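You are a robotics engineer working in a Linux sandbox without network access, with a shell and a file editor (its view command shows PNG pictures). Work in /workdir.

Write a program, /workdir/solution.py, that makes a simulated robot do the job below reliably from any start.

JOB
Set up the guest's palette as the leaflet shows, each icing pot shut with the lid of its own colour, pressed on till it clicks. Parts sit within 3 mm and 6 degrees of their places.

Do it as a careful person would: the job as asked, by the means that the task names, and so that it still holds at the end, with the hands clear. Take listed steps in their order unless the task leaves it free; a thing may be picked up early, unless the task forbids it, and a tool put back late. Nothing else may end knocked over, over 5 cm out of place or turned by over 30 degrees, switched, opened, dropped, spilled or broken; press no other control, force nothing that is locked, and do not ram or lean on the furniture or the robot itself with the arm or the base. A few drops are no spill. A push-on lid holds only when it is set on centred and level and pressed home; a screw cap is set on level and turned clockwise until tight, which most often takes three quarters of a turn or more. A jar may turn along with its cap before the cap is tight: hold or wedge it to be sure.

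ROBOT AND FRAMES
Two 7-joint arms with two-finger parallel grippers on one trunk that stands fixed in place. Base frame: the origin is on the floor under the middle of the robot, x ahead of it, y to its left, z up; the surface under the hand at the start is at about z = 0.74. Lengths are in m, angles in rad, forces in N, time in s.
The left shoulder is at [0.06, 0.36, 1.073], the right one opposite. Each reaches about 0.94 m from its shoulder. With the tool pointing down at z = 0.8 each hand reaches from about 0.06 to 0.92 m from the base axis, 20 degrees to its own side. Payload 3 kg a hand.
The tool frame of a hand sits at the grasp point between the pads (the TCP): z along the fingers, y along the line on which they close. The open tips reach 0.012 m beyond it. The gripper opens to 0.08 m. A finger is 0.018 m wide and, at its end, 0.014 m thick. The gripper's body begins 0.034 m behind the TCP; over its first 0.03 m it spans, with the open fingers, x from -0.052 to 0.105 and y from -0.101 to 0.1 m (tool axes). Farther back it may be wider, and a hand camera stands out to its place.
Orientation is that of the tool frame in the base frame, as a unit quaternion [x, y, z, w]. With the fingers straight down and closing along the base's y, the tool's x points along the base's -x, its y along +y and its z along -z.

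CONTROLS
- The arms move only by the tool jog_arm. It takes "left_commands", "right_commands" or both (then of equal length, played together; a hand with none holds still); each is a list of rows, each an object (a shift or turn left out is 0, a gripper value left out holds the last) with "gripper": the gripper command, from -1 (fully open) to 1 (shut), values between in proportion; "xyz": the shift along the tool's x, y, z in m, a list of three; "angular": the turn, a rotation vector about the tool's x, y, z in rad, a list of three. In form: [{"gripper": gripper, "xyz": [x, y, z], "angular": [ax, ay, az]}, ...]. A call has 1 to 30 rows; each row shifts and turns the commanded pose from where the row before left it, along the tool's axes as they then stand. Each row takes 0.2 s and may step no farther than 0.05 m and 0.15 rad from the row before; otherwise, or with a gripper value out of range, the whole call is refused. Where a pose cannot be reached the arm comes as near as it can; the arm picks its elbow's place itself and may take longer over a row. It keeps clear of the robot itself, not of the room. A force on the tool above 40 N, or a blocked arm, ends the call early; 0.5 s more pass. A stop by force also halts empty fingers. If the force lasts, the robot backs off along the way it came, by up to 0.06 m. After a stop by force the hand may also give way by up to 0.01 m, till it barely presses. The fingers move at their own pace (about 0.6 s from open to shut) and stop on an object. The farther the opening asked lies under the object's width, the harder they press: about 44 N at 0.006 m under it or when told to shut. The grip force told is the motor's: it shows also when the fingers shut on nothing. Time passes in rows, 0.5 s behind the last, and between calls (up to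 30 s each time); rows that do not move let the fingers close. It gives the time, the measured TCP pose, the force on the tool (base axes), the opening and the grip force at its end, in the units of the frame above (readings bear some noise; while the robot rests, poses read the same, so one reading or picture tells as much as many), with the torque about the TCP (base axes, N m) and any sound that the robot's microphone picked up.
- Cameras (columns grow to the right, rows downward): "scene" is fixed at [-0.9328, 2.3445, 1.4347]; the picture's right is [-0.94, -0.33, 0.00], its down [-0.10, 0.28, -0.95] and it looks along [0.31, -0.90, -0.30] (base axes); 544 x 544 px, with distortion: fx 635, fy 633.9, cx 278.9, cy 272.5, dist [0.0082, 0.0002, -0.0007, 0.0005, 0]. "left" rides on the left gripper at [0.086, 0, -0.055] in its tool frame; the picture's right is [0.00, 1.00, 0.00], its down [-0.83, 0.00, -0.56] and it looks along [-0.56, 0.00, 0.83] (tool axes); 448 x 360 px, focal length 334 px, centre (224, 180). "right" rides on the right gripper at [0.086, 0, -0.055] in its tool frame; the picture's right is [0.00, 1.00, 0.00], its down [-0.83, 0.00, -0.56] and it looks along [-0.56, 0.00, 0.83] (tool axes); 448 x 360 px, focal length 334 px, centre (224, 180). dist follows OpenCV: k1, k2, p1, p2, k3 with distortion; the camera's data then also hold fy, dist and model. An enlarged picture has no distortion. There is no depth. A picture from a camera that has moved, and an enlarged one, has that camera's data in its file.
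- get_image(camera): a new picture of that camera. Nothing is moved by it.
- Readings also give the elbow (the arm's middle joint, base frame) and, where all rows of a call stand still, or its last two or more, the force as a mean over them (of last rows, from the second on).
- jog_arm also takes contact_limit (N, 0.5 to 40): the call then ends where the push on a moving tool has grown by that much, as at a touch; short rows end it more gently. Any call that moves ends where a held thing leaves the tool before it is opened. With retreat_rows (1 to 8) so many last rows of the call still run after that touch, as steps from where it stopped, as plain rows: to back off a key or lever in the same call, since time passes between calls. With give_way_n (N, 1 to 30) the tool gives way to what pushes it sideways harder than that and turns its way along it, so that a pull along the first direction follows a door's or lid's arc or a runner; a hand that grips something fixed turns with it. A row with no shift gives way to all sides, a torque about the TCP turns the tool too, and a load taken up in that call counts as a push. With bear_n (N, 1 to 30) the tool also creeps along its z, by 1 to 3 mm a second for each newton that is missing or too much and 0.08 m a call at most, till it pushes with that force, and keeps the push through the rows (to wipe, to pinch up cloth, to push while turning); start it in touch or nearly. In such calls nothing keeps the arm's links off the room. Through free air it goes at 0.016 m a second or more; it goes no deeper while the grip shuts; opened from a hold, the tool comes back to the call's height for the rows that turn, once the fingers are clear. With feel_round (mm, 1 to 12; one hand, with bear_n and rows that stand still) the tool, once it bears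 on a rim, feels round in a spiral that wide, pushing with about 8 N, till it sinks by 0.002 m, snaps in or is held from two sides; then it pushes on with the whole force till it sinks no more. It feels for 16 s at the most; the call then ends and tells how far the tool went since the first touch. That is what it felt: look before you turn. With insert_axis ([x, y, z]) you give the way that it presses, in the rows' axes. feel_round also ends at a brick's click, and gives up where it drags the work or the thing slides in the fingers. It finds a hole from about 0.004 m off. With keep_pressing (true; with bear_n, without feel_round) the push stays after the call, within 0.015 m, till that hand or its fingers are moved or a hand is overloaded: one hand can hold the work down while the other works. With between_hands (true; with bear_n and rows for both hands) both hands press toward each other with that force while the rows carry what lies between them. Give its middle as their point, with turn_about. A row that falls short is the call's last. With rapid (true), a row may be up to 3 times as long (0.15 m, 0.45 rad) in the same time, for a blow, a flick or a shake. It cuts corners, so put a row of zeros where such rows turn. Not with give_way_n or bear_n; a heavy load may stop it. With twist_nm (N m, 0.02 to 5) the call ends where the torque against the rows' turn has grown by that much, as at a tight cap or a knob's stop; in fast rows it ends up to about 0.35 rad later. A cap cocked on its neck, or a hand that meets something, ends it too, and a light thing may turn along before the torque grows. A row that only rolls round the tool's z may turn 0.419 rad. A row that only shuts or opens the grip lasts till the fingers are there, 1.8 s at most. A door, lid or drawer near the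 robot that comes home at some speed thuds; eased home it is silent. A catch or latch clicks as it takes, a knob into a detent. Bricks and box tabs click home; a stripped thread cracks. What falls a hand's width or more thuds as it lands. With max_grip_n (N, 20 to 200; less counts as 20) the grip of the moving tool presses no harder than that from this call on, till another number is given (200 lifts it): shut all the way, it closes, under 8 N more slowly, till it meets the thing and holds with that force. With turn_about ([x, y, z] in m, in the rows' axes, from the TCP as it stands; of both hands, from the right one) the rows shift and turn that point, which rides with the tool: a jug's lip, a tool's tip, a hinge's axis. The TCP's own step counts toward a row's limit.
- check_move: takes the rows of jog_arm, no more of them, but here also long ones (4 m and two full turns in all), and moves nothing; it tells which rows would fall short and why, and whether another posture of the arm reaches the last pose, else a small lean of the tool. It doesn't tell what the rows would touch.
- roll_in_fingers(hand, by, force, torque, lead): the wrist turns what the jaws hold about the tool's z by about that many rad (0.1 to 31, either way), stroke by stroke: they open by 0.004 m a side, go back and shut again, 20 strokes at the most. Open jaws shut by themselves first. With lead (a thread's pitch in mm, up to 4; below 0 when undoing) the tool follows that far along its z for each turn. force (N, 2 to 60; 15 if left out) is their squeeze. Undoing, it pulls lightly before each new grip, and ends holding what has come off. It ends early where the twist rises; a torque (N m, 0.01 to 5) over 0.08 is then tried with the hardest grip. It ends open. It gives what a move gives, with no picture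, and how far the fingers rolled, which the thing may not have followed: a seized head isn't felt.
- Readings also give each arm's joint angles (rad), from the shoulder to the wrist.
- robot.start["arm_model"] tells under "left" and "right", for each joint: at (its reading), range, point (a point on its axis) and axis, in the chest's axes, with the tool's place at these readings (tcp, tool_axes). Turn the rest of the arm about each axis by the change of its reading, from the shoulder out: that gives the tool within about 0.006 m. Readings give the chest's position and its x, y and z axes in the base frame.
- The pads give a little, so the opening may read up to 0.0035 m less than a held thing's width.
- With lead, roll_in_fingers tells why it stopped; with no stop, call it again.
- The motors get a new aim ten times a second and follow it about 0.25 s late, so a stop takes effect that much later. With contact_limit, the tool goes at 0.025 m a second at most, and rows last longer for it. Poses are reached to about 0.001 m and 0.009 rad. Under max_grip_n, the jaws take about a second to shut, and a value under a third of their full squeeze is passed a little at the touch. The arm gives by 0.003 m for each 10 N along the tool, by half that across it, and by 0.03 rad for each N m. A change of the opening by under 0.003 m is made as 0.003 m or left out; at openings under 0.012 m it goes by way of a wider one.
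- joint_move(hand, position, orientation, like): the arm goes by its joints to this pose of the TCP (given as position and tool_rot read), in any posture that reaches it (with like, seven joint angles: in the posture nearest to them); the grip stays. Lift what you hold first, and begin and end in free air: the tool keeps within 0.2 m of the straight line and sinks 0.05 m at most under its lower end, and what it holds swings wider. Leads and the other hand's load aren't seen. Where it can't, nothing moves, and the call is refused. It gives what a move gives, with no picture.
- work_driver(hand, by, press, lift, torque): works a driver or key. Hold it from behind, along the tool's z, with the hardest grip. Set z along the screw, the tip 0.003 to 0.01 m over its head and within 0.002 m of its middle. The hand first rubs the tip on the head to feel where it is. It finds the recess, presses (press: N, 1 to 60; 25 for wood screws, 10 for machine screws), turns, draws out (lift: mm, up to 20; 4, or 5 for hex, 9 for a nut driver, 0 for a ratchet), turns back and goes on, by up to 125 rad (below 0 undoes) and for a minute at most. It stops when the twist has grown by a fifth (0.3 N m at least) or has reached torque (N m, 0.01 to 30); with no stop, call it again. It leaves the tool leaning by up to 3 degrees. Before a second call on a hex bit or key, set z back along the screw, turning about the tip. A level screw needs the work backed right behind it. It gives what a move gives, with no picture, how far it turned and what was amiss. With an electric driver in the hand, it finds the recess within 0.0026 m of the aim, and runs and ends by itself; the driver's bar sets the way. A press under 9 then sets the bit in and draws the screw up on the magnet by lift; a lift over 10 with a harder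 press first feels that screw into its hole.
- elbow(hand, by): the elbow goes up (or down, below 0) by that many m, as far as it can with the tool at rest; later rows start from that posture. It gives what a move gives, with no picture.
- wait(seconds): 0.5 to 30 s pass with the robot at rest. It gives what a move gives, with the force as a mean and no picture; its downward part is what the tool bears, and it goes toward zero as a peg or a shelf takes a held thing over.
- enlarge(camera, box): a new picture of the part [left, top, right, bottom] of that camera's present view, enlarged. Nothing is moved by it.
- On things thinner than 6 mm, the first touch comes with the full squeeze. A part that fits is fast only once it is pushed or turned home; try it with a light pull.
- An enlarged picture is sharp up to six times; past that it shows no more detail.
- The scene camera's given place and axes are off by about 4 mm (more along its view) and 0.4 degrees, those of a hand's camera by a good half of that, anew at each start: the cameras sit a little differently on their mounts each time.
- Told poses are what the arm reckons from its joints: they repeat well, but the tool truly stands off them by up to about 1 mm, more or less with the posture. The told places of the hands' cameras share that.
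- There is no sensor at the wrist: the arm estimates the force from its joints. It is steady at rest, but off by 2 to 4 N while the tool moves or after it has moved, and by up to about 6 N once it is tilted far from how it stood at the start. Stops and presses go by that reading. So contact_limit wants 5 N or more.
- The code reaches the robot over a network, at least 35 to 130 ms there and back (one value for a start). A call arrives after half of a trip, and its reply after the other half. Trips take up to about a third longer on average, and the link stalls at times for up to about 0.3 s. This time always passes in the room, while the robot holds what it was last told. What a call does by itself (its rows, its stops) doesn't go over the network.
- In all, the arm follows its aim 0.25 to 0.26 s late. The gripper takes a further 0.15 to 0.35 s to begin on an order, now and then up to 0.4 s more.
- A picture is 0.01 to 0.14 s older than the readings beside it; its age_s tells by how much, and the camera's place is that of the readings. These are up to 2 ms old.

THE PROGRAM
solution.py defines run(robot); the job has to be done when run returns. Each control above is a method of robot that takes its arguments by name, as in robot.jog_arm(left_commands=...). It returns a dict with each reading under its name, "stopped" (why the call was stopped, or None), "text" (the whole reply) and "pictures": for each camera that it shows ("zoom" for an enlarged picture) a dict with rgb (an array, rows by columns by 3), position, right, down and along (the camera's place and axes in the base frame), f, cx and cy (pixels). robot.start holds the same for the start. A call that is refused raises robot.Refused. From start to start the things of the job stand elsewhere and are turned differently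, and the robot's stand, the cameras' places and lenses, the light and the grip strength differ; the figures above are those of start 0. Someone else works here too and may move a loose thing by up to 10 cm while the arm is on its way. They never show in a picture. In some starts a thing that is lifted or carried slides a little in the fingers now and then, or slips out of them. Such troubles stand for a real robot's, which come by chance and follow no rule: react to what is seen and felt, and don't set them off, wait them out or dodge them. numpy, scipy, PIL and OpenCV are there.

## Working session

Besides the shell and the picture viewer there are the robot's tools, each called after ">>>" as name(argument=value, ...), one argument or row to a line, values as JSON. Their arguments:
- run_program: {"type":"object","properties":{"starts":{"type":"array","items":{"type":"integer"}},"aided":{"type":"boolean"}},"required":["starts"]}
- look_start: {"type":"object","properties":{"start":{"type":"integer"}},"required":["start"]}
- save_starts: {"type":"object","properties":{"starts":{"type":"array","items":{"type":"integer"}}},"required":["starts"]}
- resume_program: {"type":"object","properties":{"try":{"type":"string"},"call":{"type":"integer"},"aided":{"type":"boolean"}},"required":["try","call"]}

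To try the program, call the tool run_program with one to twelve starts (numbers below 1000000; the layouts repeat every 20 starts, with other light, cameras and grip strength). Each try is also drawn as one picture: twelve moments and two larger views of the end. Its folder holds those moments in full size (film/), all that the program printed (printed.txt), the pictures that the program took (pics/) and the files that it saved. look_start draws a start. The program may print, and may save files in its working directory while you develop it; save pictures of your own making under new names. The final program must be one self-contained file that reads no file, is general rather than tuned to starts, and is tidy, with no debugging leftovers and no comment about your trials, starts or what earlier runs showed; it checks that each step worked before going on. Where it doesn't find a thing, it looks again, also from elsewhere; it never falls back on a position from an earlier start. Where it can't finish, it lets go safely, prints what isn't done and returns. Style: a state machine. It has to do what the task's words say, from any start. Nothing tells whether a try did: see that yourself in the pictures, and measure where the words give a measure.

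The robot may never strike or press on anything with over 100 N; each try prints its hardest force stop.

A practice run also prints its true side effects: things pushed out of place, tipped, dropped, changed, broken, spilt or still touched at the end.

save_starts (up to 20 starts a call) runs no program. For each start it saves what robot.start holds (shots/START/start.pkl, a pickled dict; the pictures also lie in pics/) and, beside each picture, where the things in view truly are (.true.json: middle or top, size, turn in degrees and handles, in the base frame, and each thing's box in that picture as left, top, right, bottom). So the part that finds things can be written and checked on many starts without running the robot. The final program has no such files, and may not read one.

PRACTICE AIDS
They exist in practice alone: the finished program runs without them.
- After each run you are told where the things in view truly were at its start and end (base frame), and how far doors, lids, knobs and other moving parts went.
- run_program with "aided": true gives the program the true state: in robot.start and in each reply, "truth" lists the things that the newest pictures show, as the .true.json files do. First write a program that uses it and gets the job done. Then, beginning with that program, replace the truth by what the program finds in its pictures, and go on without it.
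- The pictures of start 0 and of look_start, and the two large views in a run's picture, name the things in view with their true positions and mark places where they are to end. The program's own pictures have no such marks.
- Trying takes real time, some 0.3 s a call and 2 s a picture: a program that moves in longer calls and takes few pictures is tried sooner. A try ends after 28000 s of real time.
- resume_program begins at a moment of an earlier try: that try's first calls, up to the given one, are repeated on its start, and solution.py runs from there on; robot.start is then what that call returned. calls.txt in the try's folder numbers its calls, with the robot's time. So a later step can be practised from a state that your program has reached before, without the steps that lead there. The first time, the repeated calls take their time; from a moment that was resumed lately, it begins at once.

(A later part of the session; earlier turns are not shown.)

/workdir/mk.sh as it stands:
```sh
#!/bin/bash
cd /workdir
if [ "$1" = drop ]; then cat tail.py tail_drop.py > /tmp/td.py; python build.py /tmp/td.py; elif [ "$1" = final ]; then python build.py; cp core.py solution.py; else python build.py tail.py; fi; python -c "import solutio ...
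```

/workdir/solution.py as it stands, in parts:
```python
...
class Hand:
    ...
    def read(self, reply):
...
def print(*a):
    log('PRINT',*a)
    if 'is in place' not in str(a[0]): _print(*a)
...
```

```bash
cd /workdir && cat src/e_scene.py src/f_hand.py
```

```text
# ---------------------------------------------------------------- what is known of the table

class Scene:
    """The palette, the parts, the brush block, and whatever else stands up from the table."""

    LID_HOME = 25.8 * MM        # the height of a shut lid's lower edge on its pot
    BLOCK_FLOOR, BLOCK_TOP, BLOCK_PITCH = 4 * MM, 33 * MM, 52 * MM

    def __init__(self):
        self.palette = Palette()
        self.parts = {step: make_part(*step) for step in STEPS}
        self.mat = None                 # the middle of the mat, where the palette stands at first
        self.block = []
        self.clutter = cKDTree(np.zeros((0, 3)))

    def seat(self, part):
        """Where the part is to end."""
        return self.palette.well(part.colour).shifted(UP * self.LID_HOME * (part.kind == "lid"))

    def seat_top(self, part):
        """The height at which the part's foot enters its seat."""
        return TABLE + (BOARD + Pot.height if part.kind == "lid" else WELLS[part.colour][3] * MM)

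    def floor(self, part):
        """The level on which the part stands before it is taken."""
        return TABLE + self.BLOCK_FLOOR * (part.kind == "brush")

    def levels(self, part):
        """The levels on which the part may stand."""
        return sorted({TABLE, TABLE + BOARD, self.seat(part).p[2]})

    def stands(self, part):
        """Whether the part stands so that it can be taken in the usual way."""
        return part.pose.lean < 0.1 and (part.kind != "lid" or part.pose.p[2] < TABLE + MM)

    def set_palette(self, pose):
        """Moves the palette along with all that sits in it."""
        self.palette.pose = pose
        if self.mat is None:
            self.mat = pose.p
        for part in self.parts.values():
            if part.seated:
                part.pose = self.seat(part)

    def set_seated(self, part, seated):
        part.seated = seated
        self.palette.filled = {each.colour for each in self.parts.values() if each.seated}
        self.set_palette(self.palette.pose)

    def note_block(self):
        """Places the block under the brushes; the flat one's blade lies along their line."""
        flat, round_ = self.parts["brush", "red"], self.parts["brush", "blue"]
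        standing = [brush for brush in (flat, round_) if brush.pose and not brush.taken and brush.pose.lean < 0.2]
        holes = [brush.pose.apply(UP * brush.sunk)[:2] for brush in standing]
        if len(holes) == 2:
            across = holes[0] - holes[1]
            if abs(length(across) - self.BLOCK_PITCH) < 6 * MM:
                flat.yaw = np.arctan2(across[1], across[0])
            self.block = [(*hole, 38 * MM, TABLE, TABLE + self.BLOCK_TOP) for hole in holes]
        elif holes and all(length(holes[0] - column[:2]) > 10 * MM for column in self.block):
            self.block = [(*holes[0], 38 * MM + self.BLOCK_PITCH, TABLE, TABLE + self.BLOCK_TOP)]

    def loose_parts_near(self, place, reach):
        """The parts that are not yet in their seats and lie within reach of the place, the nearest first."""
        loose = [(length((part.pose.p - place)[:2]), part) for part in self.parts.values()
                 if part.pose and not part.seated]
        return [part for distance, part in sorted(loose, key=lambda entry: entry[0]) if distance < reach]

    def part_columns(self, *but):
        return [column for part in self.parts.values() if part.pose and part not in but for column in part.columns()]

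    def columns(self, *but):
        return self.part_columns(*but) + self.palette.columns() + self.block

    def occluders(self, thing):
        """What may hide the edges of the thing."""
        return self.part_columns(thing) if thing.kind in ("palette", "brush") else self.columns(thing)

    def set_clutter(self, points):
        """Keeps the clumps of points that belong to no known thing, as solid down to the table and across gaps."""
        cell = 8 * MM
        points = points[np.all((points[:, :2] > WORK_CORNER) & (points[:, :2] < WORK_CORNER + WORK_SIZE), 1)]
        points = points[gap_to_columns(points, self.columns()) > 14 * MM]
        cells = np.rint((points - [*WORK_CORNER, TABLE]) / cell).astype(int)
        filled = np.zeros(cells.max(0, initial=0) + 1, bool)
        filled[tuple(cells.T)] = True
        clumps, count = ndimage.label(ndimage.binary_dilation(filled, iterations=2))
        real = [label for label in range(1, count + 1)
                if np.sum(filled & (clumps == label)) >= 25 and (clumps[..., :8] == label).any()]
        levels = np.arange(filled.shape[2])
        heights = np.where(filled & np.isin(clumps, real), levels, -1).max(2)
        heights = ndimage.grey_closing(np.pad(heights, (0, 6), constant_values=-1), 6)
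        self.clutter = cKDTree(np.argwhere(levels <= heights[..., None]) * cell + [*WORK_CORNER, TABLE])

    def in_clutter(self, point):
        return self.clutter.query(point)[0] < 15 * MM

    def forget_clutter(self, part):
        """Takes the part out of the clutter, among which it was counted if it wasn't known."""
        points = self.clutter.data
        self.clutter = cKDTree(points[gap_to_columns(points, part.columns()) > 14 * MM])

    def height_over_floor(self, points):
        return points[..., 2] - TABLE - BOARD * (self.palette.gap(points) < 2 * MM)

    def gap(self, points, *but):
        """How far each point is from the nearest obstacle, up to 5 cm. The clutter, known less well, counts nearer."""
        clutter = 0.6 * (self.clutter.query(points, distance_upper_bound=70 * MM)[0] - 4 * MM)
        return np.minimum(np.minimum(clutter, gap_to_columns(points, self.columns(*but))), 50 * MM)


def gap_to_columns(points, columns):
    gaps = np.full(points.shape[:-1], np.inf)
    for x, y, radius, _, top in columns:
        side, above = np.hypot(points[..., 0] - x, points[..., 1] - y) - radius, points[..., 2] - top
        outside = np.hypot(np.maximum(side, 0), np.maximum(above, 0))
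        gaps = np.minimum(gaps, np.where(outside > 0, outside, np.maximum(side, above)))
    return gaps


# ---------------------------------------------------------------- the hands

FULL_OPENING = 0.08
SAFE_HEIGHT = 1.08                      # a hand this high clears all that stands on the table
FINGERS_DOWN = np.diag([-1.0, 1.0, -1.0])


def tool_axes(yaw, tilt=0.0):
    """Fingers down and closing level. At yaw 0 the camera is on the robot's side; a tilt above 0 raises it."""
    return turn_z(yaw) @ turn([0.0, tilt, 0.0]) @ FINGERS_DOWN


def finger_points(opening):
    half = opening / 2 / MM
    one = np.vstack([grid([-10, 0, 10], half + np.array([0, 7, 14]), [13])]
                    + [grid([-10, 0, 10], [half + thick], [z]) for z, thick in ((2, 14), (-8, 14), (-21, 20))])
    return np.vstack([one, one * [1, -1, 1]]) * MM


def hand_points():
    """Points on the gripper's body, its camera, the box opposite, and the wrist."""
    across, angles = np.linspace(-103, 103, 19), np.linspace(0, 2 * np.pi, 16, endpoint=False)
    wrist = [[58 * np.cos(a), 58 * np.sin(a), z] for a in angles for z in (-110, -150, -200, -250)]
    return np.vstack([grid([-22, 0, 22], across, [-34]), grid([-32, 32], across, [-60, -100]),
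                      grid([0], [-103, 103], [-60, -100]), grid([45, 57], [-12, 0, 12], [-50]),
                      grid([70, 83, 96, 110], [-14, 0, 14], [-45]), grid([110], [-14, 0, 14], [-65, -85]),
                      grid([-54, -42], [-24, -12, 0, 12, 24], [-45]), grid([-54], [-24, 0, 24], [-81]), wrist]) * MM


class Hand:
    """One arm with its gripper and camera."""

    BODY = hand_points()

    def __init__(self, robot, side):
        self.robot, self.side, self.sign = robot, side, 1 if side == "left" else -1
        self.shoulder = np.array(robot.start["chest position"]) + [0.06, 0.36 * self.sign, 0.0]
        self.rest = Pose([0.28, 0.6 * self.sign, SAFE_HEIGHT + 0.02], tool_axes(0))
        self.heard, self.slipped = "", False
        self.read(robot.start)
        self.aim = self.pose
        self.told_mount = self.pose.inverse() @ camera_pose(robot.start["pictures"][side])
        self.mount = self.told_mount
        self.load = None
        self.blocked = []       # poses that it didn't get to

    def read(self, reply):
        rotation = Rotation.from_quat(reply[f"{self.side}_tool_rot"])
        self.pose = Pose(reply[f"{self.side}_position"], rotation.as_matrix())
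        self.opening = reply[f"{self.side}_gripper_width"]
        self.squeeze = reply[f"{self.side}_finger_force"]
        self.force = np.array(reply[f"{self.side}_contact_force"])
        self.joints = reply[f"{self.side}_joint angles"]
        self.heard += str(reply.get("heard") or "")
        self.slipped |= "left the tool" in (reply["stopped"] or "")

    def heading(self, pose):
        offset = pose.p - self.shoulder
        return np.arctan2(offset[1], offset[0])

    def twist(self, pose):
        """The wrist's turn from the middle of its range."""
        return wrap(pose.yaw - self.heading(pose) + self.sign * np.pi / 4)

    def stretch(self, pose):
        """The distance from the shoulder to the wrist joint."""
        along = pose.R[:, 2]
        offset = pose.p - 0.207 * along - self.shoulder
        return length(offset - 0.088 * unit(offset - (offset @ along) * along))

    def reaches(self, pose, slack=0.0):
        """Whether the pose is within the arm's range, and clear of the other arm at rest."""
        other_arm = np.array([self.shoulder, self.rest.p])[:, None, :2] * [1, -1]
        apart = length(other_arm - pose.apply([0 * UP, -0.2 * UP])[:, :2]).min(1)
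        return (0.224 - slack < self.stretch(pose) < 0.703 + slack and abs(self.twist(pose)) < 2.45 + 15 * slack
                and np.all(apart + slack > [0.26, 0.32]))

    def effort(self, pose):
        """How near the pose comes to the arm's limits, to the other arm's side, and to poses that were blocked."""
        stretch = self.stretch(pose)
        angles = [length(turn_vector(pose.R.T @ each.R)) for each in self.blocked if length(pose.p - each.p) < 0.03]
        return (0.25 * (self.twist(pose) - self.sign * 0.5) ** 2 + 30 * max(0, stretch - 0.66)
                + 50 * max(0, 0.26 - stretch) + 5 * max(0, -self.sign * pose.p[1] - 0.1)
                + sum(3 + 12 * max(0, 1 - angle / 1.2) for angle in angles))

    def within_reach(self, pose):
        """The pose, drawn toward the shoulder or pushed away from it as far as needed."""
        outward = 5 * MM * unit((pose.p - self.shoulder) * [1, 1, 0])
        for _ in range(100):
            stretch = self.stretch(pose)
            if 0.23 < stretch < 0.705:
                break
            pose = pose.shifted(outward if stretch < 0.5 else -outward)
        return pose

    def is_wound_up(self):
        """Whether the upper arm or the forearm has rolled far from the posture that has the elbow on top."""
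        return max(abs(self.joints[2]), abs(self.joints[4])) > 1.3

    def line(self, start, end, step, angle):
        """Poses on the way from start to end, easing in and out, with the wrist kept within its range."""
        swing = self.twist(end) + self.heading(end) - self.twist(start) - self.heading(start)
        rest = turn_vector(turn_z(-swing) @ end.R @ start.R.T)
        count = np.ceil(1.3 * max(length(end.p - start.p) / step, length(rest) / angle + abs(swing) / angle, 0.1))
        shares = np.arange(1, count + 1) / count
        shares -= 0.3 * np.sin(2 * np.pi * shares) / (2 * np.pi)
        return [Pose(start.p + s * (end.p - start.p), turn_z(s * swing) @ turn(s * rest) @ start.R) for s in shares]

    def way(self, start, stops, step, angle):
        return [pose for pair in itertools.pairwise([start, *stops]) for pose in self.line(*pair, step, angle)]

    @staticmethod
    def rows(start, poses):
        steps = [before.inverse() @ after for before, after in itertools.pairwise([start, *poses])]
        return [{"xyz": step.p.tolist(), "angular": turn_vector(step.R).tolist()} for step in steps]

    def jog(self, rows, **limits):
        """Plays the rows; tells whether they ran to their end."""
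        reply = self.robot.jog_arm(**{f"{self.side}_commands": rows}, **limits)
        self.read(reply)
        if reply["stopped"] or "out of reach" in reply["text"]:
            self.aim = self.pose
            return False
        return True

    def move(self, *stops, step=0.048, opening=None, **limits):
        """Moves straight from stop to stop; tells whether nothing ended the move early."""
        poses = self.way(self.aim, stops, step, 0.145)
        rows = self.rows(self.aim, poses)
        if opening is not None:
            rows[0]["gripper"] = 1 - 2 * opening / FULL_OPENING
        if not all(self.jog(rows[first:first + 30], **limits) for first in range(0, len(rows), 30)):
            return False
        return self.settle(poses[-1])

    def swing_to(self, pose):
        """Goes to the pose by the joints, which also brings the elbow back on top; for free air only."""
        posture = [-self.sign * self.heading(pose), -0.3, 0.0, 2.4, 0.0, 1.0, self.sign * self.twist(pose) - np.pi / 4]
        try:
            self.read(self.robot.joint_move(hand=self.side, position=pose.p.tolist(), like=list(map(float, posture)),
                                            orientation=Rotation.from_matrix(pose.R).as_quat().tolist()))
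        except self.robot.Refused:
            return self.move(pose)
        return self.settle(pose)

    def settle(self, pose):
        """Takes the pose as the aim, unless the hand has stayed far from it."""
        self.aim = pose
        near = self.arrived(15 * MM, 0.1)
        if not near:
            self.aim = self.pose
        return near

    def rise(self, height, **options):
        return self.move(self.aim.shifted(UP * height), **options)

    def aim_for(self, pose):
        """What to aim at to get to the pose, given how far the hand stands off its present aim."""
        return Pose(pose.p + self.aim.p - self.pose.p, pose.R @ self.pose.R.T @ self.aim.R)

    def arrived(self, distance=4 * MM, angle=0.03):
        return length(self.pose.p - self.aim.p) < distance and length(turn_vector(self.pose.R.T @ self.aim.R)) < angle

    def can_follow(self, stops):
        """Asks the robot whether it reaches the stops one after the other."""
        rows = self.rows(self.aim, self.way(self.aim, stops, 0.5, 1.5))
        return "every row is in reach" in self.robot.check_move(**{f"{self.side}_commands": rows})["text"]

    def set_opening(self, opening, **limits):
        return self.jog([{"gripper": 1 - 2 * opening / FULL_OPENING}], **limits)

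    def holds(self, width):
        return -4 * MM < self.opening - width < 1.2 * MM and self.squeeze > 5

    def is_empty(self):
        return self.slipped or self.opening < 2 * MM

    def look(self):
        """A picture, taken once the arm has come to rest."""
        self.read(self.robot.wait(seconds=0.5))
        return View(self.robot.get_image(camera=self.side)["pictures"][self.side], self)

    def camera_at(self, place, yaw, slant):
        """The pose that puts the camera at the place, looking that far from straight down."""
        along = self.told_mount.R[:, 2]
        axes = tool_axes(yaw, np.arctan2(-along[0], along[2]) - slant)
        return Pose(place - axes @ self.told_mount.p, axes)


# ---------------------------------------------------------------- planning

SPINS = [Pose(R=turn_z(angle)) for angle in np.radians(np.arange(0, 360, 7.5))]
TILTS = np.radians([0, -12, 12, -22, 24, -30, 36, 50])

# hold: the part's pose in the tool frame; width: the part's, between the pads; opening: the jaws', round it;
# usual: whether it is a grip for a standing part, with which it can be fitted for good
Grip = collections.namedtuple("Grip", "hold width opening usual strain")


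def clearances(scene, poses, opening, *but, load=()):
    """For each pose of a hand, with the points of its load, how near it comes to an obstacle."""
    body = len(Hand.BODY)
    shape = np.vstack([Hand.BODY, finger_points(opening), np.reshape(load, (-1, 3))])
    points = np.array([pose.apply(shape) for pose in poses]).reshape(len(poses), len(shape), 3)
    gaps = np.minimum(scene.gap(points, *but).min(1), points[:, :body, 2].min(1) - TABLE - BOARD)
    return np.where(scene.height_over_floor(points[:, body:]).min(1) > -0.5 * MM, gaps, -1.0)


def route(scene, hand, end, opening):
    """Stops that lead the hand to the end: straight up, across as low as is clear, and straight down."""
    start, front, part = hand.aim, scene.palette.pose.p - [0.05, 0.0, 0.0], hand.load
    load = part.pose.apply(part.points()) if part else ()
    if part and part.kind == "brush":
        load = np.vstack([load, load + UP * 12 * MM])       # room for it to slide in the fingers
    for z in np.arange(max(start.p[2], end.p[2]), 1.02, 0.015):
        first, last = Pose([*start.p[:2], z], start.R), Pose([*end.p[:2], z], end.R)
        detour = [Pose([*front[:2], z], pose.R) for pose in (start, end)]
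        for stops in ([last], [*detour, last]):
            poses = hand.way(first, stops, 0.02, 0.12)
            if (all(hand.reaches(pose, 9 * MM) for pose in poses)
                    and clearances(scene, [first, *poses], opening, part, load=load).min() > 14 * MM):
                return [first, *stops, end]
    high = max(SAFE_HEIGHT + (part.grip_at if part else 0), start.p[2], end.p[2])
    return [hand.within_reach(Pose([*pose.p[:2], high], pose.R)) for pose in (start, end)] + [end]


def hold_for(tilt, height, depth):
    """The hold of a tool that is tilted so against the part's axis and meets it at that height, so far past the TCP."""
    axes = tool_axes(0, tilt)
    return Pose(UP * height - depth * axes[:, 2], axes).inverse()


def tilt_of(hold):
    return np.arctan2(hold.R[0, 2], -hold.R[2, 2])


def usual_grips(part):
    """The grips for a part that stands. A lid is taken with the fingertips."""
    opening = part.width + (18 if part.kind == "brush" else 13) * MM
    for tilt in TILTS:
        hold, strain = hold_for(tilt, part.grip_at, 0.0), 7 * abs(tilt)
        if part.kind == "lid":
            height = part.grip_at + 9 * MM * abs(np.sin(tilt)) - 4 * MM * (1 - np.cos(tilt))
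            hold, strain = hold_for(tilt, height, 8 * MM), 2 * strain
        yield [Grip(hold, part.width, opening, True, strain + 0.5 * (tilt != 0))]


def other_grips(part, aside):
    """The grips for a part that lies, leans or is hemmed in, in groups that differ only in depth and opening."""
    def has_room(hold, width):
        fingers = (stance(part, hold) @ hold.inverse()).apply(finger_points(width))
        return hold.apply(part.points())[:, 2].min() > -31 * MM and (not aside or fingers[:, 2].min() > 0)

    for (height, width), tilt in itertools.product(np.array(part.other_grips) * MM, np.radians(range(-180, 180, 10))):
        if abs(abs(tilt) - part.pose.lean) < 0.9:
            strain = (4 if tilt > 0 else 6) * max(0, abs(tilt) - part.steady)
            strain += 20 * abs(part.other_grips[0][0] * MM - height)
            holds = [(hold_for(tilt, height, depth * MM), depth) for depth in (2, 6, 8.5, 11)]
            yield [Grip(hold, width, width + margin * MM, False, strain + 0.03 * depth ** 2 + 0.7 * (11 - margin))
                   for hold, depth in holds if has_room(hold, width) for margin in (11, 6)]


def stance(part, hold):
    """How the part, held so, is set on the table: leaning as much as spares the tool its tilt, or else lying."""
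    tilt = tilt_of(hold)
    lean = np.clip(np.clip(tilt, -0.45, 0.7) - tilt, -part.steady, part.steady)
    if abs(tilt + lean) > 1.3 or part.kind == "brush":
        lean = -np.copysign(np.pi / 2, tilt)
    return Pose().nudged(np.array([0, 0, 0, 0, lean, 0]), np.array([np.sign(lean) * part.girth, 0, 0]))


def free_spots(scene, part):
    """Places on the mat round the palette with room for the part, the roomiest first."""
    places = scene.mat + grid(np.arange(-0.16, 0.17, 0.04), np.arange(-0.28, 0.29, 0.04), [0])
    room = np.minimum(scene.gap(places + UP * 5 * MM, part), scene.palette.gap(places))
    merit = room - 0.1 * length(places - [0.4, 0.0, TABLE])
    return [places[i] for i in np.argsort(-merit) if room[i] > part.radius + 12 * MM][:20]


def rate(scene, hand, part, poses, grip, load=()):
    """The poses in which the hand can hold the part with that grip, each with its cost, the best first."""
    from_part = grip.hold.inverse()
    ways = [(pose, pose @ from_part) for pose in poses]
    ways = [(pose, tool) for pose, tool in ways if abs(tool.R[2, 1]) < 0.27 and tool.R[2, 2] < 0.05
            and hand.reaches(tool) and hand.reaches(tool.shifted(UP * 0.06))]
    on_its_pot = part.kind == "lid" and length(poses[0].p - scene.seat(part).p) < 15 * MM
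    but = [part, scene.parts["pot", part.colour]] if on_its_pot else [part]
    gaps = clearances(scene, [tool for _, tool in ways], grip.opening, *but, load=load) / MM
    rated = [(0.03 * max(0, 15 - gap) ** 2 + 2 * max(0, 3 - gap) + hand.effort(tool), pose)
             for (pose, tool), gap in zip(ways, gaps) if gap > (2 if grip.usual else -1)]
    return sorted(rated, key=lambda way: way[0])


def spun(part, pose, grip):
    """The poses that are the same as this one to that grip."""
    return [pose @ spin for spin in SPINS[::24 if isinstance(part, FlatBrush) and grip.usual else 1]]


def upright(part):
    """The upright pose in which the part is gripped at the same point as it stands."""
    return Pose(part.pose.apply(UP * part.grip_at) - UP * part.grip_at, turn_z(part.yaw))


def release_for(part, width):
    return width + (13 if part.kind == "brush" else 7) * MM


def places_for(scene, hand, part, grip, aside):
    """The poses in which the hand can set the part down, in its seat or aside, with their costs, the best first."""
    grip = grip._replace(opening=release_for(part, grip.width))
    if not aside:
        return rate(scene, hand, part, spun(part, scene.seat(part), grip), grip)
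    leaning = stance(part, grip.hold)
    leaning = leaning.shifted(-leaning.apply(UP * part.height / 2) * [1, 1, 0])
    poses = [Pose(spot) @ spin @ leaning for spot in free_spots(scene, part) for spin in SPINS[::3]]
    places = rate(scene, hand, part, poses, grip, grip.hold.apply(part.points())) if poses else []
    places = [(cost + 6 * length(pose.p - [0.4, 0.0, TABLE]) + 8 * (pose.lean > 1), pose) for cost, pose in places]
    return sorted(places, key=lambda place: place[0])


def picks_for(scene, hand, part, grips):
    """The best of the grips, and the poses in which it can take the part, with their costs, the best first."""
    options = []
    for grip in grips:
        poses = spun(part, upright(part) if grip.usual else part.pose, grip)
        picks = [(cost + grip.strain + 5 * (not grip.usual) * (np.pi - (pose @ grip.hold.inverse()).lean), pose)
                 for cost, pose in rate(scene, hand, part, poses, grip)]
        if picks:
            options.append((grip, sorted(picks, key=lambda pick: pick[0])))
    return min(options, key=lambda option: option[1][0][0], default=None)


class Plan:
    """Which hand takes a part with which grip, and the part's poses where it is picked up and set down."""

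    def __init__(self, cost, hand, grip, pick, place, aside):
        self.cost, self.hand, self.grip, self.pick, self.place, self.aside = cost, hand, grip, pick, place, aside

    @property
    def grasp(self):
        return self.pick @ self.grip.hold.inverse()


def plans_for(scene, hand, part, usual, aside):
    """A few ways for the hand to bring the part to its seat or, to be taken anew, aside."""
    groups = usual_grips(part) if usual else other_grips(part, aside)
    options = filter(None, (picks_for(scene, hand, part, grips) for grips in groups))
    bias = 0.6 * (length(hand.pose.p - hand.rest.p) < 0.02)
    plans = []
    for grip, picks in sorted(options, key=lambda option: option[1][0][0]):
        if sum(plan.cost < picks[0][0] + bias for plan in plans) >= 3 or len(plans) >= 15:
            break
        places = places_for(scene, hand, part, grip, aside)[:48]
        pairs = [(pick_cost + place_cost + 0.15 * abs(wrap(pick.yaw - place.yaw)), pick, place)
                 for (pick_cost, pick), (place_cost, place) in itertools.product(picks, places)]
        pairs.sort(key=lambda pair: pair[0])
        plans += [Plan(cost + bias, hand, grip, pick, place, aside) for cost, pick, place in pairs[:120:40]]
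    return plans
```

```bash
cd /workdir && sed -n 1,290p src/g_job.py
```

```text
# ---------------------------------------------------------------- the job

class State(enum.Enum):
    FIND_PALETTE = enum.auto()
    SURVEY = enum.auto()
    NEXT_PART = enum.auto()
    SEARCH = enum.auto()
    PLAN = enum.auto()
    APPROACH = enum.auto()
    GRASP = enum.auto()
    CARRY = enum.auto()
    FOLLOW_PALETTE = enum.auto()
    AIM = enum.auto()
    INSERT = enum.auto()
    PRESS = enum.auto()
    MISSED = enum.auto()
    RELEASE = enum.auto()
    VERIFY = enum.auto()
    LOST = enum.auto()
    FINAL_CHECK = enum.auto()
    GIVE_UP = enum.auto()
    WITHDRAW = enum.auto()
    END = enum.auto()


class Stuck(Exception):
    """The robot can't go on."""


class Job:
    """The state machine. Each state is the method of its name, and returns the next state."""

    MOST_VISITS = 24        # of one state, for one part
    HOVER = 60 * MM
    TOUCH = 7
    # Offsets in mm to aim at after each miss, first along the camera's view, in which it judges worst.
    PROBES = ((0, 0), (2, 0), (-2, 0), (0, 2), (0, -2), (4, 0), (-4, 0), (3, 3), (-3, -3), (3, -3), (-3, 3))
    # Where each camera looks for obstacles: ahead of the palette, to its own side, and with what slant.
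    LOOKOUTS = ((0.06, 0.17, 0.55), (-0.08, 0.38, 0.4), (0.04, 0.4, 0.1))
    # Where to look for a part that isn't near its last place, from the middle of the mat.
    STATIONS = ((0, 0), (0, 0.3), (0, -0.3), (-0.18, 0.15), (-0.18, -0.15), (0.2, 0.25), (0.2, -0.25),
                (0, 0.55), (0, -0.55))

    def __init__(self, robot):
        self.robot = robot
        self.hands = [Hand(robot, "left"), Hand(robot, "right")]
        self.scene = Scene()
        self.hand, self.part, self.chosen = self.hands[0], None, None
        self.target = self.likeness = None
        self.misses = collections.Counter()
        self.visits = collections.Counter()
        self.fitted = set()         # the parts that went home in the fingers: lids with a click, brushes turned right

    def run(self):
        state = State.FIND_PALETTE
        while state is not State.END:
            self.visits[state, self.part] += 1
            if self.visits[state, self.part] > self.MOST_VISITS:
                print(f"Too many tries at {state.name} for the {self.part}.")
                state = State.GIVE_UP
            try:
                state = getattr(self, state.name.lower())()
            except (Stuck, self.robot.Refused) as trouble:
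                print(trouble)
                state = State.END if state in (State.GIVE_UP, State.WITHDRAW) else State.GIVE_UP
        missing = [str(part) for part in self.scene.parts.values() if not part.seated]
        print("Not done: " + ", ".join(missing) + "." if missing else "The palette is set up.")

    # ------------------------------------------------------------ moving about

    def fly(self, hand, pose):
        """Goes to the pose by way of the safe height."""
        up, over = (hand.within_reach(Pose([*each.p[:2], max(each.p[2], SAFE_HEIGHT)], each.R))
                    for each in (hand.aim, pose))
        opening = None if hand.load else FULL_OPENING
        if length(over.p - up.p) < 0.1 and abs(hand.twist(over) - hand.twist(up)) < 1 and not hand.is_wound_up():
            return hand.move(up, over, pose, opening=opening)
        hand.move(up, opening=opening)
        if hand.pose.p[2] < SAFE_HEIGHT - 0.05 or not hand.swing_to(over):
            return False
        return length(pose.p - over.p) < MM or hand.move(pose)

    def travel(self, pose, opening=None):
        """Goes to the pose on a low way round what is known to stand on the table."""
        hand = self.hand
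        return hand.move(*route(self.scene, hand, pose, opening or hand.opening), opening=opening) and hand.arrived()

    def use(self, hand):
        """Makes this hand the working one, and puts the other out of its way."""
        self.hand = hand
        for other in self.hands:
            if other is not hand and length(other.pose.p - other.rest.p) > 0.02:
                if not any(self.fly(other, other.rest) for _ in range(3)):
                    raise Stuck(f"The {other.side} arm can't get out of the way.")

    def look_from(self, hand, places, slant):
        """Views from high camera places, as far as the hand reaches them."""
        views = []
        for place in places:
            self.fly(hand, hand.within_reach(hand.camera_at(np.array([*place, SAFE_HEIGHT + 0.1]), 0.0, slant)))
            views.append(hand.look())
        return views

    def look_round(self, place, distance):
        """Views of a place from three sides, by the hand that is better placed for it."""
        self.use(min(self.hands, key=lambda hand: abs(length((hand.shoulder - place)[:2]) - 0.48)
                     - 0.08 * (hand is self.hand)))
        hand, views, slant = self.hand, [], 0.45
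        for twist in np.array([1.7, 0.0, -1.7]) * (1 if hand.twist(hand.aim) > 0 else -1):
            yaw = hand.heading(Pose(place)) + twist - hand.sign * np.pi / 4
            back = turn_z(yaw) @ [-np.sin(slant), 0.0, np.cos(slant)]
            pose = hand.within_reach(hand.camera_at(place + distance * back, yaw, slant))
            while clearances(self.scene, [pose], FULL_OPENING)[0] < 25 * MM:
                pose = hand.within_reach(pose.shifted(UP * 0.02))
            if pose.p[2] > 1.02 or hand.is_wound_up() or not self.travel(pose, FULL_OPENING):
                self.fly(hand, pose)
            views.append(hand.look())
        return views

    # ------------------------------------------------------------ getting to know the table

    def find_palette(self):
        views = []
        for y, x in itertools.product((0.05, -0.2, 0.35, -0.5), (0.5, 0.7)):
            self.use(self.hands[0 if y > 0 else 1])
            views += self.look_from(self.hand, [(x, y)], 0.1)
            pose = spot_palette(self.scene.palette, views)
            if pose:
                self.scene.set_palette(pose)
                return State.SURVEY
        raise Stuck("The palette is nowhere to be seen.")

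    def survey(self):
        """Calibrates both cameras on the palette, and finds the parts and the obstacles."""
        scene, overview, points = self.scene, [], []
        stereo = np.array([(0, 0), (0.045, 0), (-0.02, 0.04), (-0.025, -0.035)])
        for hand in self.hands:
            self.use(hand)
            middle, side = scene.palette.pose.p[:2], np.array([1, hand.sign])
            near = self.look_from(hand, middle + side * [(-0.1, 0.1), (-0.07, 0.24)], 0.1)
            groups = [self.look_from(hand, middle + side * (x, y) + stereo, slant) for x, y, slant in self.LOOKOUTS]
            if not self.calibrate(hand, near):
                return State.FIND_PALETTE
            overview += near + [view for group in groups for view in group[1:3]]
            points += [raised_points(group) for group in groups]
        for part in scene.parts.values():
            part.pose = spot_standing(part, scene.floor(part), overview, [])
        scene.note_block()
        scene.set_clutter(np.vstack(points))
        return State.NEXT_PART

    def calibrate(self, hand, far_views):
        """Finds how the camera sits on the hand, from views of the palette at several yaws."""
        palette, views = self.scene.palette, []
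        station = np.array([*palette.pose.p[:2], 0.905])
        station += 0.03 * unit((hand.shoulder - station) * [1, 1, 0])
        for twist in (1.9, 0.65, -0.65, -1.9):
            yaw = hand.heading(Pose(station)) + hand.sign * (twist - np.pi / 4)
            pose = hand.within_reach(Pose(station, tool_axes(yaw, 0.15)))
            if hand.move(pose) if views else self.fly(hand, pose):
                views.append(hand.look())
        hand.mount, views = hand.told_mount, views + far_views
        pose = fit(palette, palette.pose, views, (0.02, 0.02, 0, 0, 0, 0.1), np.array([7, 4, 2, 1, 1]) * MM,
                   self.scene.occluders(palette), mount_spread=[3 * MM] * 3 + [0.005] * 3)
        self.scene.set_palette(pose)
        return all(support(palette, pose, [view], slack=1.5 * MM)[0] > 0.5 for view in views[:5])

    def track_palette(self, *views):
        """Refits the palette near its known pose; tells whether it is there."""
        palette, columns = self.scene.palette, self.scene.occluders(self.scene.palette)
        steps = np.arange(-6, 7, 1.5) * MM
        pose = search(palette, palette.pose, views, grid(steps, steps, [0], [0], [0], [-0.03, 0, 0.03]), 2 * MM, columns)
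        pose = fit(palette, pose, views, (5 * MM, 5 * MM, 0, 0, 0, 0.03), (3 * MM, 1.5 * MM, MM), columns)
        share, count = support(palette, pose, views, columns)
        if share < 0.45 or count < 25:
            return False
        self.scene.set_palette(pose)
        return True

    def refind_palette(self, views):
        """Finds the palette in the views even if it has been moved; tells whether it is there."""
        if self.track_palette(*views):
            return True
        pose = spot_palette(self.scene.palette, views, self.scene.part_columns())
        if pose:
            self.scene.set_palette(pose)
        return bool(pose)

    def inspect(self, pose, reach):
        """Finds the part standing near the pose, under the hand; turns the hand for a second view if need be."""
        scene, part, hand = self.scene, self.part, self.hand
        views, home = [hand.look()], hand.aim

        def check(views):
            return check_standing(part, pose.p[:2], pose.p[2], views, scene.occluders(part), reach)[0]

        found = None if part.kind == "brush" else check(views)
        for angle in () if found else (1.0, -1.0, 0.6, -0.6):
            aside = home.swung(angle, pose.p)
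            way = hand.line(home, aside, 0.02, 0.12)
            if hand.reaches(aside) and clearances(scene, way, hand.opening, part).min() > 10 * MM:
                hand.move(aside)
                views.append(hand.look())
                hand.move(home)
                break
        return found or check(views) or check(views[1:]), views

    def accept(self, pose):
        """Counts the part as done if, seen in that pose, it is in its seat as it should be."""
        part, mark = self.part, UP * 20 * MM
        needs_fitting = part.kind == "lid" or isinstance(part, FlatBrush)
        if (length(pose.apply(mark) - self.scene.seat(part).apply(mark)) > 3 * MM or pose.lean > 0.1
                or needs_fitting and part not in self.fitted):
            return False
        self.scene.set_seated(part, True)
        print(f"The {part} is in place.")
        return True

    # ------------------------------------------------------------ choosing and finding a part

    def next_part(self):
        self.part = next((part for part in self.scene.parts.values() if not part.seated), None)
        if not self.part:
            return State.FINAL_CHECK
        return State.PLAN if self.part.pose else State.SEARCH

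    def search(self):
        """Looks for the part, standing or fallen, round its last place and else all over the table."""
        scene, part = self.scene, self.part
        places = [np.r_[part.pose.p[:2], TABLE]] if part.pose else []
        for place in places + [scene.mat + [x, y, 0] for x, y in self.STATIONS]:
            views = self.look_round(place, 0.45)
            if all(view.shows(scene.palette.pose.p[None]) for view in views):
                self.refind_palette(views)
            self.refind_neighbours(place, views)
            part.pose = self.pick_out(place, views)
            if part.pose:
                scene.note_block()
                scene.forget_clutter(part)
                self.accept(part.pose)
                return State.NEXT_PART
        raise Stuck(f"The {part} is nowhere to be seen.")

    def refind_neighbours(self, place, views):
        """Follows the parts that stand near the place, in case they have been pushed."""
        scene = self.scene
        for each in scene.loose_parts_near(place, 0.15):
            if each is not self.part:
                pose, columns = each.pose, scene.occluders(each)
                found = check_standing(each, pose.p[:2], pose.p[2], views, columns, 14 * MM)[0]
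                each.pose = found or spot_standing(each, scene.floor(each), views, columns) or pose

    def pick_out(self, place, views):
        """Looks closely at all that resembles the part in the views, the nearest first; gives its pose or None."""
        scene, part = self.scene, self.part
        columns = scene.part_columns(part)
        standing = spot_standing(part, scene.floor(part), views, scene.occluders(part))
        if standing and part.kind == "brush":
            return standing
        hearts = [standing.apply(UP * part.heart)] if standing else []
        for heart in sorted(lumps(part, views, place, columns), key=lambda heart: length(heart - place)):
            pose, weight = pose_near(part, heart, views, columns)
            if weight > 1.2:
                hearts.append(pose.apply(UP * part.heart))
        for heart in sorted(hearts, key=lambda heart: length(heart - place) + 0.3 * scene.in_clutter(heart)):
            part.pose = Pose(heart - UP * part.heart)
            pose = identify(part, heart, self.look_round(heart, 0.26), columns, scene.levels(part))
            if pose:
                return pose
        return None

    def choose(self, part, passes):
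        """Takes the best plan that the robot can follow, from the first pass that has one; tells whether it did."""
        for usual, aside in passes:
            plans = [plan for hand in self.hands for plan in plans_for(self.scene, hand, part, usual, aside)]
            for plan in sorted(plans, key=lambda plan: plan.cost):
                hand = plan.hand
                self.use(hand)
                if hand.is_wound_up():
                    self.fly(hand, Pose([*self.scene.mat[:2], SAFE_HEIGHT], tool_axes(0)))
                pick, place = (pose @ plan.grip.hold.inverse() for pose in (plan.pick, plan.place))
                over_pick, over_place = (pose.shifted(UP * self.HOVER) for pose in (pick, place))
                if hand.can_follow([over_pick, pick, over_pick, over_place, place]):
                    self.part, self.chosen = part, plan
                    return True
        return False

    def plan(self):
        """Chooses hand and grip: to the seat if that can be done, else aside at first; or makes room for them."""
        scene, part = self.scene, self.part
```

```bash
cd /workdir && sed -n 290,550p src/g_job.py
```

```text
        scene, part = self.scene, self.part
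        passes = [(True, False), (True, True)] * int(scene.stands(part))
        if self.choose(part, passes + [(False, False)] * (part.kind == "brush") + [(False, True)]):
            return State.APPROACH
        print(f"No hand has a clear way to take the {part}.")
        for other in scene.loose_parts_near(part.pose.apply(UP * part.heart), 0.08):
            if other is not part and scene.stands(other) and self.choose(other, [(True, True)]):
                return State.APPROACH
        return State.SEARCH

    # ------------------------------------------------------------ taking it

    def approach(self):
        """Goes over the part and finds its exact place."""
        scene, part, plan, hand = self.scene, self.part, self.chosen, self.hand
        if not self.travel(plan.grasp.shifted(UP * self.HOVER), plan.grip.opening):
            hand.blocked.append(plan.grasp)
            self.fly(hand, hand.rest)
            return State.NEXT_PART
        if not plan.grip.usual:
            views, columns = [hand.look()], scene.part_columns(part)
            plan.pick = fit(part, plan.pick, views, (MM, MM, MM, 0.01, 0.01, 0), (3 * MM, *CLOSE_WINDOWS), columns)
            share, count = support(part, plan.pick, views, columns)
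            return State.GRASP if share > 0.35 or count < 12 or self.visits[State.APPROACH, part] > 2 else State.SEARCH
        pose, _ = self.inspect(part.pose, 14 * MM)
        if not pose:
            return State.SEARCH
        if self.accept(pose):
            return State.NEXT_PART
        moved, part.pose = length(pose.p - part.pose.p), pose
        plan.pick = Pose(upright(part).p, plan.pick.R)
        return State.GRASP if moved < 5 * MM else State.NEXT_PART

    def is_still_there(self):
        """A last look at the standing part. If it is hidden, or after several tries, the fingers are left to tell."""
        part, place, views, columns = self.part, self.part.pose.p, [self.hand.look()], self.scene.occluders(self.part)
        if self.visits[State.GRASP, part] > 2 or support(part, part.pose, views, columns)[1] < 30:
            return True
        pose, _ = check_standing(part, place[:2], place[2], views, columns, 2 * MM)
        return bool(pose) and length(pose.p - place) < 4 * MM

    def grasp(self):
        part, plan, hand, grip = self.part, self.chosen, self.hand, self.chosen.grip
        aim = hand.aim_for(plan.grasp)
        above = min(plan.pick.apply(part.points())[:, 2].max() - aim.p[2] + 20 * MM, self.HOVER)
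        if hand.move(aim.shifted(UP * self.HOVER), aim.shifted(UP * above), contact_limit=self.TOUCH):
            if grip.usual and not self.is_still_there():
                return self.back_off(f"The {part} is no longer where it was.")
            hand.move(hand.aim_for(plan.grasp), contact_limit=self.TOUCH)
        if length(hand.pose.p - plan.grasp.p) > 3.5 * MM:
            hand.blocked.append(plan.grasp)
            return self.back_off(f"The fingers didn't get round the {part}.")
        hand.set_opening(0.0, max_grip_n=part.squeeze)
        if not hand.holds(grip.width):
            edgewise = isinstance(part, FlatBrush) and grip.usual and hand.opening > grip.width
            hand.set_opening(grip.opening + 4 * MM)
            state = self.back_off(f"The {part} is not between the fingers as it should be.")
            part.yaw += edgewise * np.pi / 3
            return State.PLAN if edgewise else state
        part.pose = Pose((hand.pose.inverse() @ plan.pick).p * [1, 0, 1], grip.hold.R)
        part.holder, part.taken, hand.load = hand, True, part
        self.fitted.discard(part)
        if part.kind != "brush":
            self.note_hold()
        hand.rise(36 * MM if part.kind == "brush" and grip.usual else 20 * MM, step=0.02)
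        return State.CARRY

    def back_off(self, trouble):
        print(trouble)
        self.hand.rise(self.HOVER, step=0.02)
        return State.SEARCH

    def note_hold(self):
        """Measures how the part, not yet lifted, sits in the shut fingers, and keeps its looks."""
        part, columns, view = self.part, self.scene.occluders(self.part), self.hand.look()
        if self.chosen.grip.usual:
            part.pose = fit(part, part.pose, [view], (MM, 0.5 * MM, 0, 0, 0, 0), (3 * MM, *CLOSE_WINDOWS), columns)
        self.likeness = Likeness(part, view, columns)

    def track_load(self, view):
        """Finds how the part lies in the fingers by now; tells whether it has slid much."""
        part, before = self.part, self.part.pose
        part.pose = (part if part.kind == "brush" else self.likeness).hold_in(view)
        return length(part.pose.p - before.p) > 4 * MM or (before.inverse() @ part.pose).lean > 0.06

    def lost(self):
        part, hand = self.part, self.hand
        part.yaw = (hand.pose @ part.pose).yaw
        part.pose, part.holder, hand.load, hand.slipped = Pose([*hand.pose.p[:2], TABLE]), None, None, False
        return self.back_off(f"The {part} has slipped out of the fingers.")

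    # ------------------------------------------------------------ setting it in

    def goal(self):
        """Where the held part's foot is to go, and the height at which it first meets something there."""
        if self.chosen.aside:
            return self.chosen.place.p, self.chosen.place.p[2]
        return self.scene.seat(self.part).p, self.scene.seat_top(self.part)

    def tool_over(self, place, height):
        return Pose([*place[:2], height], self.chosen.place.R) @ self.part.pose.inverse()

    def height_left(self):
        return (self.hand.pose @ self.part.pose).p[2] - self.target[2]

    def carry(self):
        """Takes the part over its seat or, if it can't be set in as it is held, over a free spot."""
        scene, part, plan, hand = self.scene, self.part, self.chosen, self.hand
        if hand.is_empty():
            return State.LOST
        for plan.aside in (True,) if plan.aside else (False, True):
            places = places_for(scene, hand, part, plan.grip._replace(hold=part.pose), plan.aside)
            if places:
                _, plan.place = min(places, key=lambda way: way[0] + 30 * length(way[1].p - plan.place.p)
                                    + 3 * length(turn_vector(way[1].R @ plan.place.R.T)))
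                place, top = self.goal()
                over = self.tool_over(place, top + (30 if part.kind == "brush" else 40) * MM)
                return State.AIM if self.travel(over) else State.CARRY
        raise Stuck(f"There is no clear way to set the {part} down.")

    def follow_palette(self):
        """The palette isn't where it was: looks for it from higher up."""
        hand, views = self.hand, []
        for shift in ([0, 0, 0.08], [0, 0.06, 0.04], [0, -0.12, 0], [-0.08, 0.06, 0.06]):
            hand.move(hand.within_reach(hand.aim.shifted(shift)), step=0.03)
            views.append(hand.look())
            if hand.is_empty() or self.refind_palette(views):
                return State.CARRY
        raise Stuck("The palette is nowhere to be seen.")

    def aim(self):
        """Brings the part's foot just over its goal, judging both from the same picture."""
        scene, part, plan, hand = self.scene, self.part, self.chosen, self.hand
        view = hand.look()
        if self.track_load(view):
            return State.CARRY
        if not self.track_palette(view) and plan.grip.usual and not plan.aside:
            return State.FOLLOW_PALETTE
        self.target, top = self.goal()
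        if part.kind == "lid" and not plan.aside:
            pot = scene.parts["pot", part.colour]
            pose, _ = check_standing(pot, pot.pose.p[:2], pot.pose.p[2], [view], scene.occluders(pot), 2 * MM)
            if pose:
                self.target = self.target + pose.p - pot.pose.p
        probe = self.PROBES[self.misses[part] % len(self.PROBES)]
        self.target = self.target + turn_z(plan.place.yaw) @ [*probe, 0.0] * MM
        for clearance in (14 * MM,) if plan.aside else (6 * MM, 2.5 * MM):
            aim = hand.aim_for(self.tool_over(self.target, top + clearance))
            level = Pose([*aim.p[:2], max(aim.p[2], hand.aim.p[2])], aim.R)
            if not hand.move(level, aim, step=0.015, contact_limit=self.TOUCH):
                return State.MISSED
        return State.PRESS if part.kind == "lid" and not plan.aside else State.INSERT

    def insert(self):
        hand, plan = self.hand, self.chosen
        hand.rise(-self.height_left() - (3 if plan.aside else 0.3) * MM, step=0.0025, contact_limit=self.TOUCH)
        depth = self.goal()[1] - self.target[2]
        if hand.is_empty() or self.height_left() > (12 * MM if plan.aside else 0.4 * depth):
            return State.MISSED
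        if plan.grip.usual and not plan.aside:
            self.fitted.add(self.part)
        return State.RELEASE

    def press(self):
        """Eases the lid on in small steps, in which it centres the pot, and presses till it clicks."""
        part, hand = self.part, self.hand
        hand.heard, unloaded = "", hand.force[2]
        for _ in range(20):
            entering = self.height_left() > 4 * MM
            if hand.is_empty() or hand.force[2] - unloaded > (8 if entering else 30):
                break
            if self.height_left() < -5 * MM:
                print(f"The {part} meets no pot.")
                self.scene.set_seated(self.scene.parts["pot", part.colour], False)
                self.chosen.aside = True
                break
            hand.rise(-1.5 * MM if entering else -2.5 * MM)
            if "snap" in hand.heard or "click" in hand.heard:
                self.fitted.add(part)
                return State.RELEASE
        return State.MISSED

    def missed(self):
        """The part didn't go in: backs off for another aim or, after several, to take it anew."""
        part, plan, hand = self.part, self.chosen, self.hand
        if hand.is_empty():
            return State.LOST
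        early = (hand.pose @ part.pose).p[2] - self.goal()[1]
        if part.kind == "brush" and 2.5 * MM < early < 20 * MM:
            part.pose = part.pose @ Pose(-UP * early)
        self.misses[part] += 1
        plan.aside |= self.misses[part] >= 5 and part.kind != "brush"
        hand.move(hand.pose.shifted(UP * (15 * MM + max(0, -early))), step=0.01)
        return State.CARRY

    def release(self):
        part, plan, hand = self.part, self.chosen, self.hand
        hand.set_opening(release_for(part, plan.grip.width))
        part.pose, part.holder, hand.load = Pose([*self.target[:2], self.goal()[0][2]], plan.place.R), None, None
        hand.move(Pose([*hand.aim.p[:2], hand.pose.p[2] + self.HOVER], hand.aim.R), step=0.02)
        hand.slipped, self.misses[part], part.yaw = False, 0, plan.place.yaw
        if plan.aside:
            part.pose = Pose([*part.pose.apply(UP * part.heart * (part.pose.lean > 1))[:2], TABLE])
            return State.SEARCH if plan.place.lean > 1 else State.NEXT_PART
        if isinstance(part, FlatBrush) and not plan.grip.usual:
            part.yaw += np.pi / 2       # it lay with its blade across the fingers
            return State.PLAN
        return State.VERIFY

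    def verify(self):
        pose, views = self.inspect(self.part.pose, 4 * MM)
        if self.track_palette(*views) and pose and self.accept(pose):
            return State.NEXT_PART
        print(f"The {self.part} is not seen in its place.")
        return State.SEARCH

    # ------------------------------------------------------------ ending

    def final_check(self):
        """Looks the palette over; a part that doesn't show in its seat is looked for anew."""
        scene = self.scene
        views = self.look_round(scene.palette.pose.p, 0.33)
        self.refind_palette(views)
        for part in scene.parts.values():
            seat = scene.seat(part).p
            if part.kind != "pot" and not self.visits[State.FINAL_CHECK, part]:
                if not check_standing(part, seat[:2], seat[2], views, scene.occluders(part), 2 * MM)[0]:
                    print(f"The {part} is no longer seen in its place.")
                    self.visits[State.FINAL_CHECK, part] += 1
                    scene.set_seated(part, False)
                    self.part = part
                    return State.SEARCH
        return State.WITHDRAW

    def give_up(self):
        """Sets down what is held, gently, on a free spot if there is one."""
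        hand = self.hand
        if hand.load and not hand.is_empty():
            part = hand.load
            for spot in free_spots(self.scene, part):
                over = Pose([*spot[:2], hand.aim.p[2]], hand.aim.R)
                if hand.reaches(over) and self.travel(over):
                    break
            lowest = (hand.pose @ part.pose).apply(part.points())[:, 2].min()
            hand.rise(TABLE - lowest - 2 * MM, step=0.005, contact_limit=self.TOUCH)
            hand.set_opening(release_for(part, hand.opening))
            hand.rise(self.HOVER, step=0.02)
        hand.load = None
        return State.WITHDRAW

    def withdraw(self):
        self.use(None)
        return State.END


def run(robot):
    Job(robot).run()
```

```bash
cd /workdir && cp -r src src_v4 && ./mk.sh final && wc -l solution.py && awk 'length>120{print FILENAME": "FNR": "length}' solution.py; grep -n -i -E "truth|open\(|pickle|import os|debug|start [0-9]|trial|run [0-9]" solution.py; cat > lint.py <<'EOF'
import ast,re,sys,collections
src=open('solution.py').read(); t=ast.parse(src)
words=collections.Counter(re.findall(r'[A-Za-z_][A-Za-z_0-9]*',src))
for n in ast.walk(t):
    names=[]
    if isinstance(n,(ast.FunctionDef,ast.ClassDef)): names=[n.name]
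    elif isinstance(n,ast.Name) and isinstance(n.ctx,ast.Store): names=[n.id]
    elif isinstance(n,ast.Attribute) and isinstance(n.ctx,ast.Store): names=[n.attr]
    elif isinstance(n,(ast.Import,ast.ImportFrom)): names=[a.asname or a.name for a in n.names]
    for x in names:
        if words[x]<2 and x.upper() not in words: print('once:',x,n.lineno)
for f in ast.walk(t):
    if isinstance(f,ast.FunctionDef):
        st={n.id for n in ast.walk(f) if isinstance(n,ast.Name) and isinstance(n.ctx,ast.Store)}
        ld={n.id for n in ast.walk(f) if isinstance(n,ast.Name) and isinstance(n.ctx,ast.Load)}
        args={a.arg for a in f.args.args+f.args.kwonlyargs}
        for x in (st|args)-ld-{'_','self'}: print('unused in',f.name,x,f.lineno)
EOF
python lint.py; cat ck.py sm.py; ls runs | tail -5
```

```text
1916 solution.py
solution.py: 1542: 121
once: __matmul__ 96
once: __str__ 184
unused in lumps count 782
unused in edges standing 191
unused in is_reversed pose 200
unused in is_reversed views 200
unused in is_reversed views 245
unused in edges standing 337
import sys,re,glob,collections
for f in sorted(sum((glob.glob(f'runs/{a}*/log.txt') for a in sys.argv[1:]),[])):
    L=open(f).read(); c=collections.Counter(re.findall(r'\] (missed|search|follow_palette) ',L))
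    stops=[l for l in L.split('\n') if 'STOP' in l]
    seen=[max(map(abs,eval(m)[:2])) for m in re.findall(r'seen err (\[.*?\])',L)]
    costs=[float(x) for x in re.findall(r'plan \w+ cost (\S+)',L)]
    print(f[5:-8],dict(c),'stops',len(stops),'short',L.count('SHORT'),'ref',L.count('REFUSED'),'slid',L.count('SLID'),'aside',len(re.findall(r'aside \[',L)),'seen',max(seen,default=0),'cost',max(costs,default=0),'missedparts',re.findall(r'\] missed (\w+ \w+)',L),L.strip().split('\n')[-1][:22])
import sys,re,glob
for f in sorted(sum((glob.glob(f'runs/{a}*/log.txt') for a in sys.argv[1:]),[])):
    print('==',f[5:-8]); on=False; s=''; t0=0; nm=0
    for l in open(f).read().split('\n'):
        m=re.match(r'\[(\d+) (\d+)s',l)
        if m: n,t=m.groups(); t=int(t)
        if ('PRINT' in l and 'is in place' not in l and 'set up' not in l and not on): on=True; s=f'#{n} '; t0=t; nm=0
        if not on: continue
        if 'PRINT' in l:
            x=l[6:].replace('The ','').replace(' has slipped out of the fingers.',' SLIP').replace(' is not between the fingers as it should be.',' NOGRIP').replace(' is no longer where it was.',' GONE').replace('No hand has a clear way to take the','NOPLAN')
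            if 'is in place' in l: print(s[:520],f'=> OK {t-t0}s'); on=False
            elif x not in s[-60:]: s+=x+'; '
        elif l.startswith('  found'):
            m=re.search(r'found \[(\S+), (\S+), (\S+)\] (?:err (\[.*\]) tilt (\S+))?',l); e=m.group(4) and max(map(abs,eval(m.group(4)))); x=f"z{float(m.group(3))-740:.0f} e{e} t{m.group(5)}; "
            if 'NOPLAN' not in s[-30:]: s+=x
        elif l.startswith('  plan'):
            m=re.search(r'plan (\w)\w+ cost (\S+) tilt (\S+) .*lean (\S+) (\S+) .*aside (\S)',l); s+=f"P({m.group(1)} c{float(m.group(2)):.0f} rel{m.group(3)} {'seat' if m.group(6)=='F' else 'aside'+m.group(5)}) "
        elif '] missed' in l: s+='m '
        elif 'SLID' in l: s+='SLID '
        elif 'SHORT' in l or 'REFUSED' in l: s+=l.split()[0]+' '
    if on: print(s[:600],'=> END')
023_start46
023_start47
023_start48
023_start49
023_start57
```

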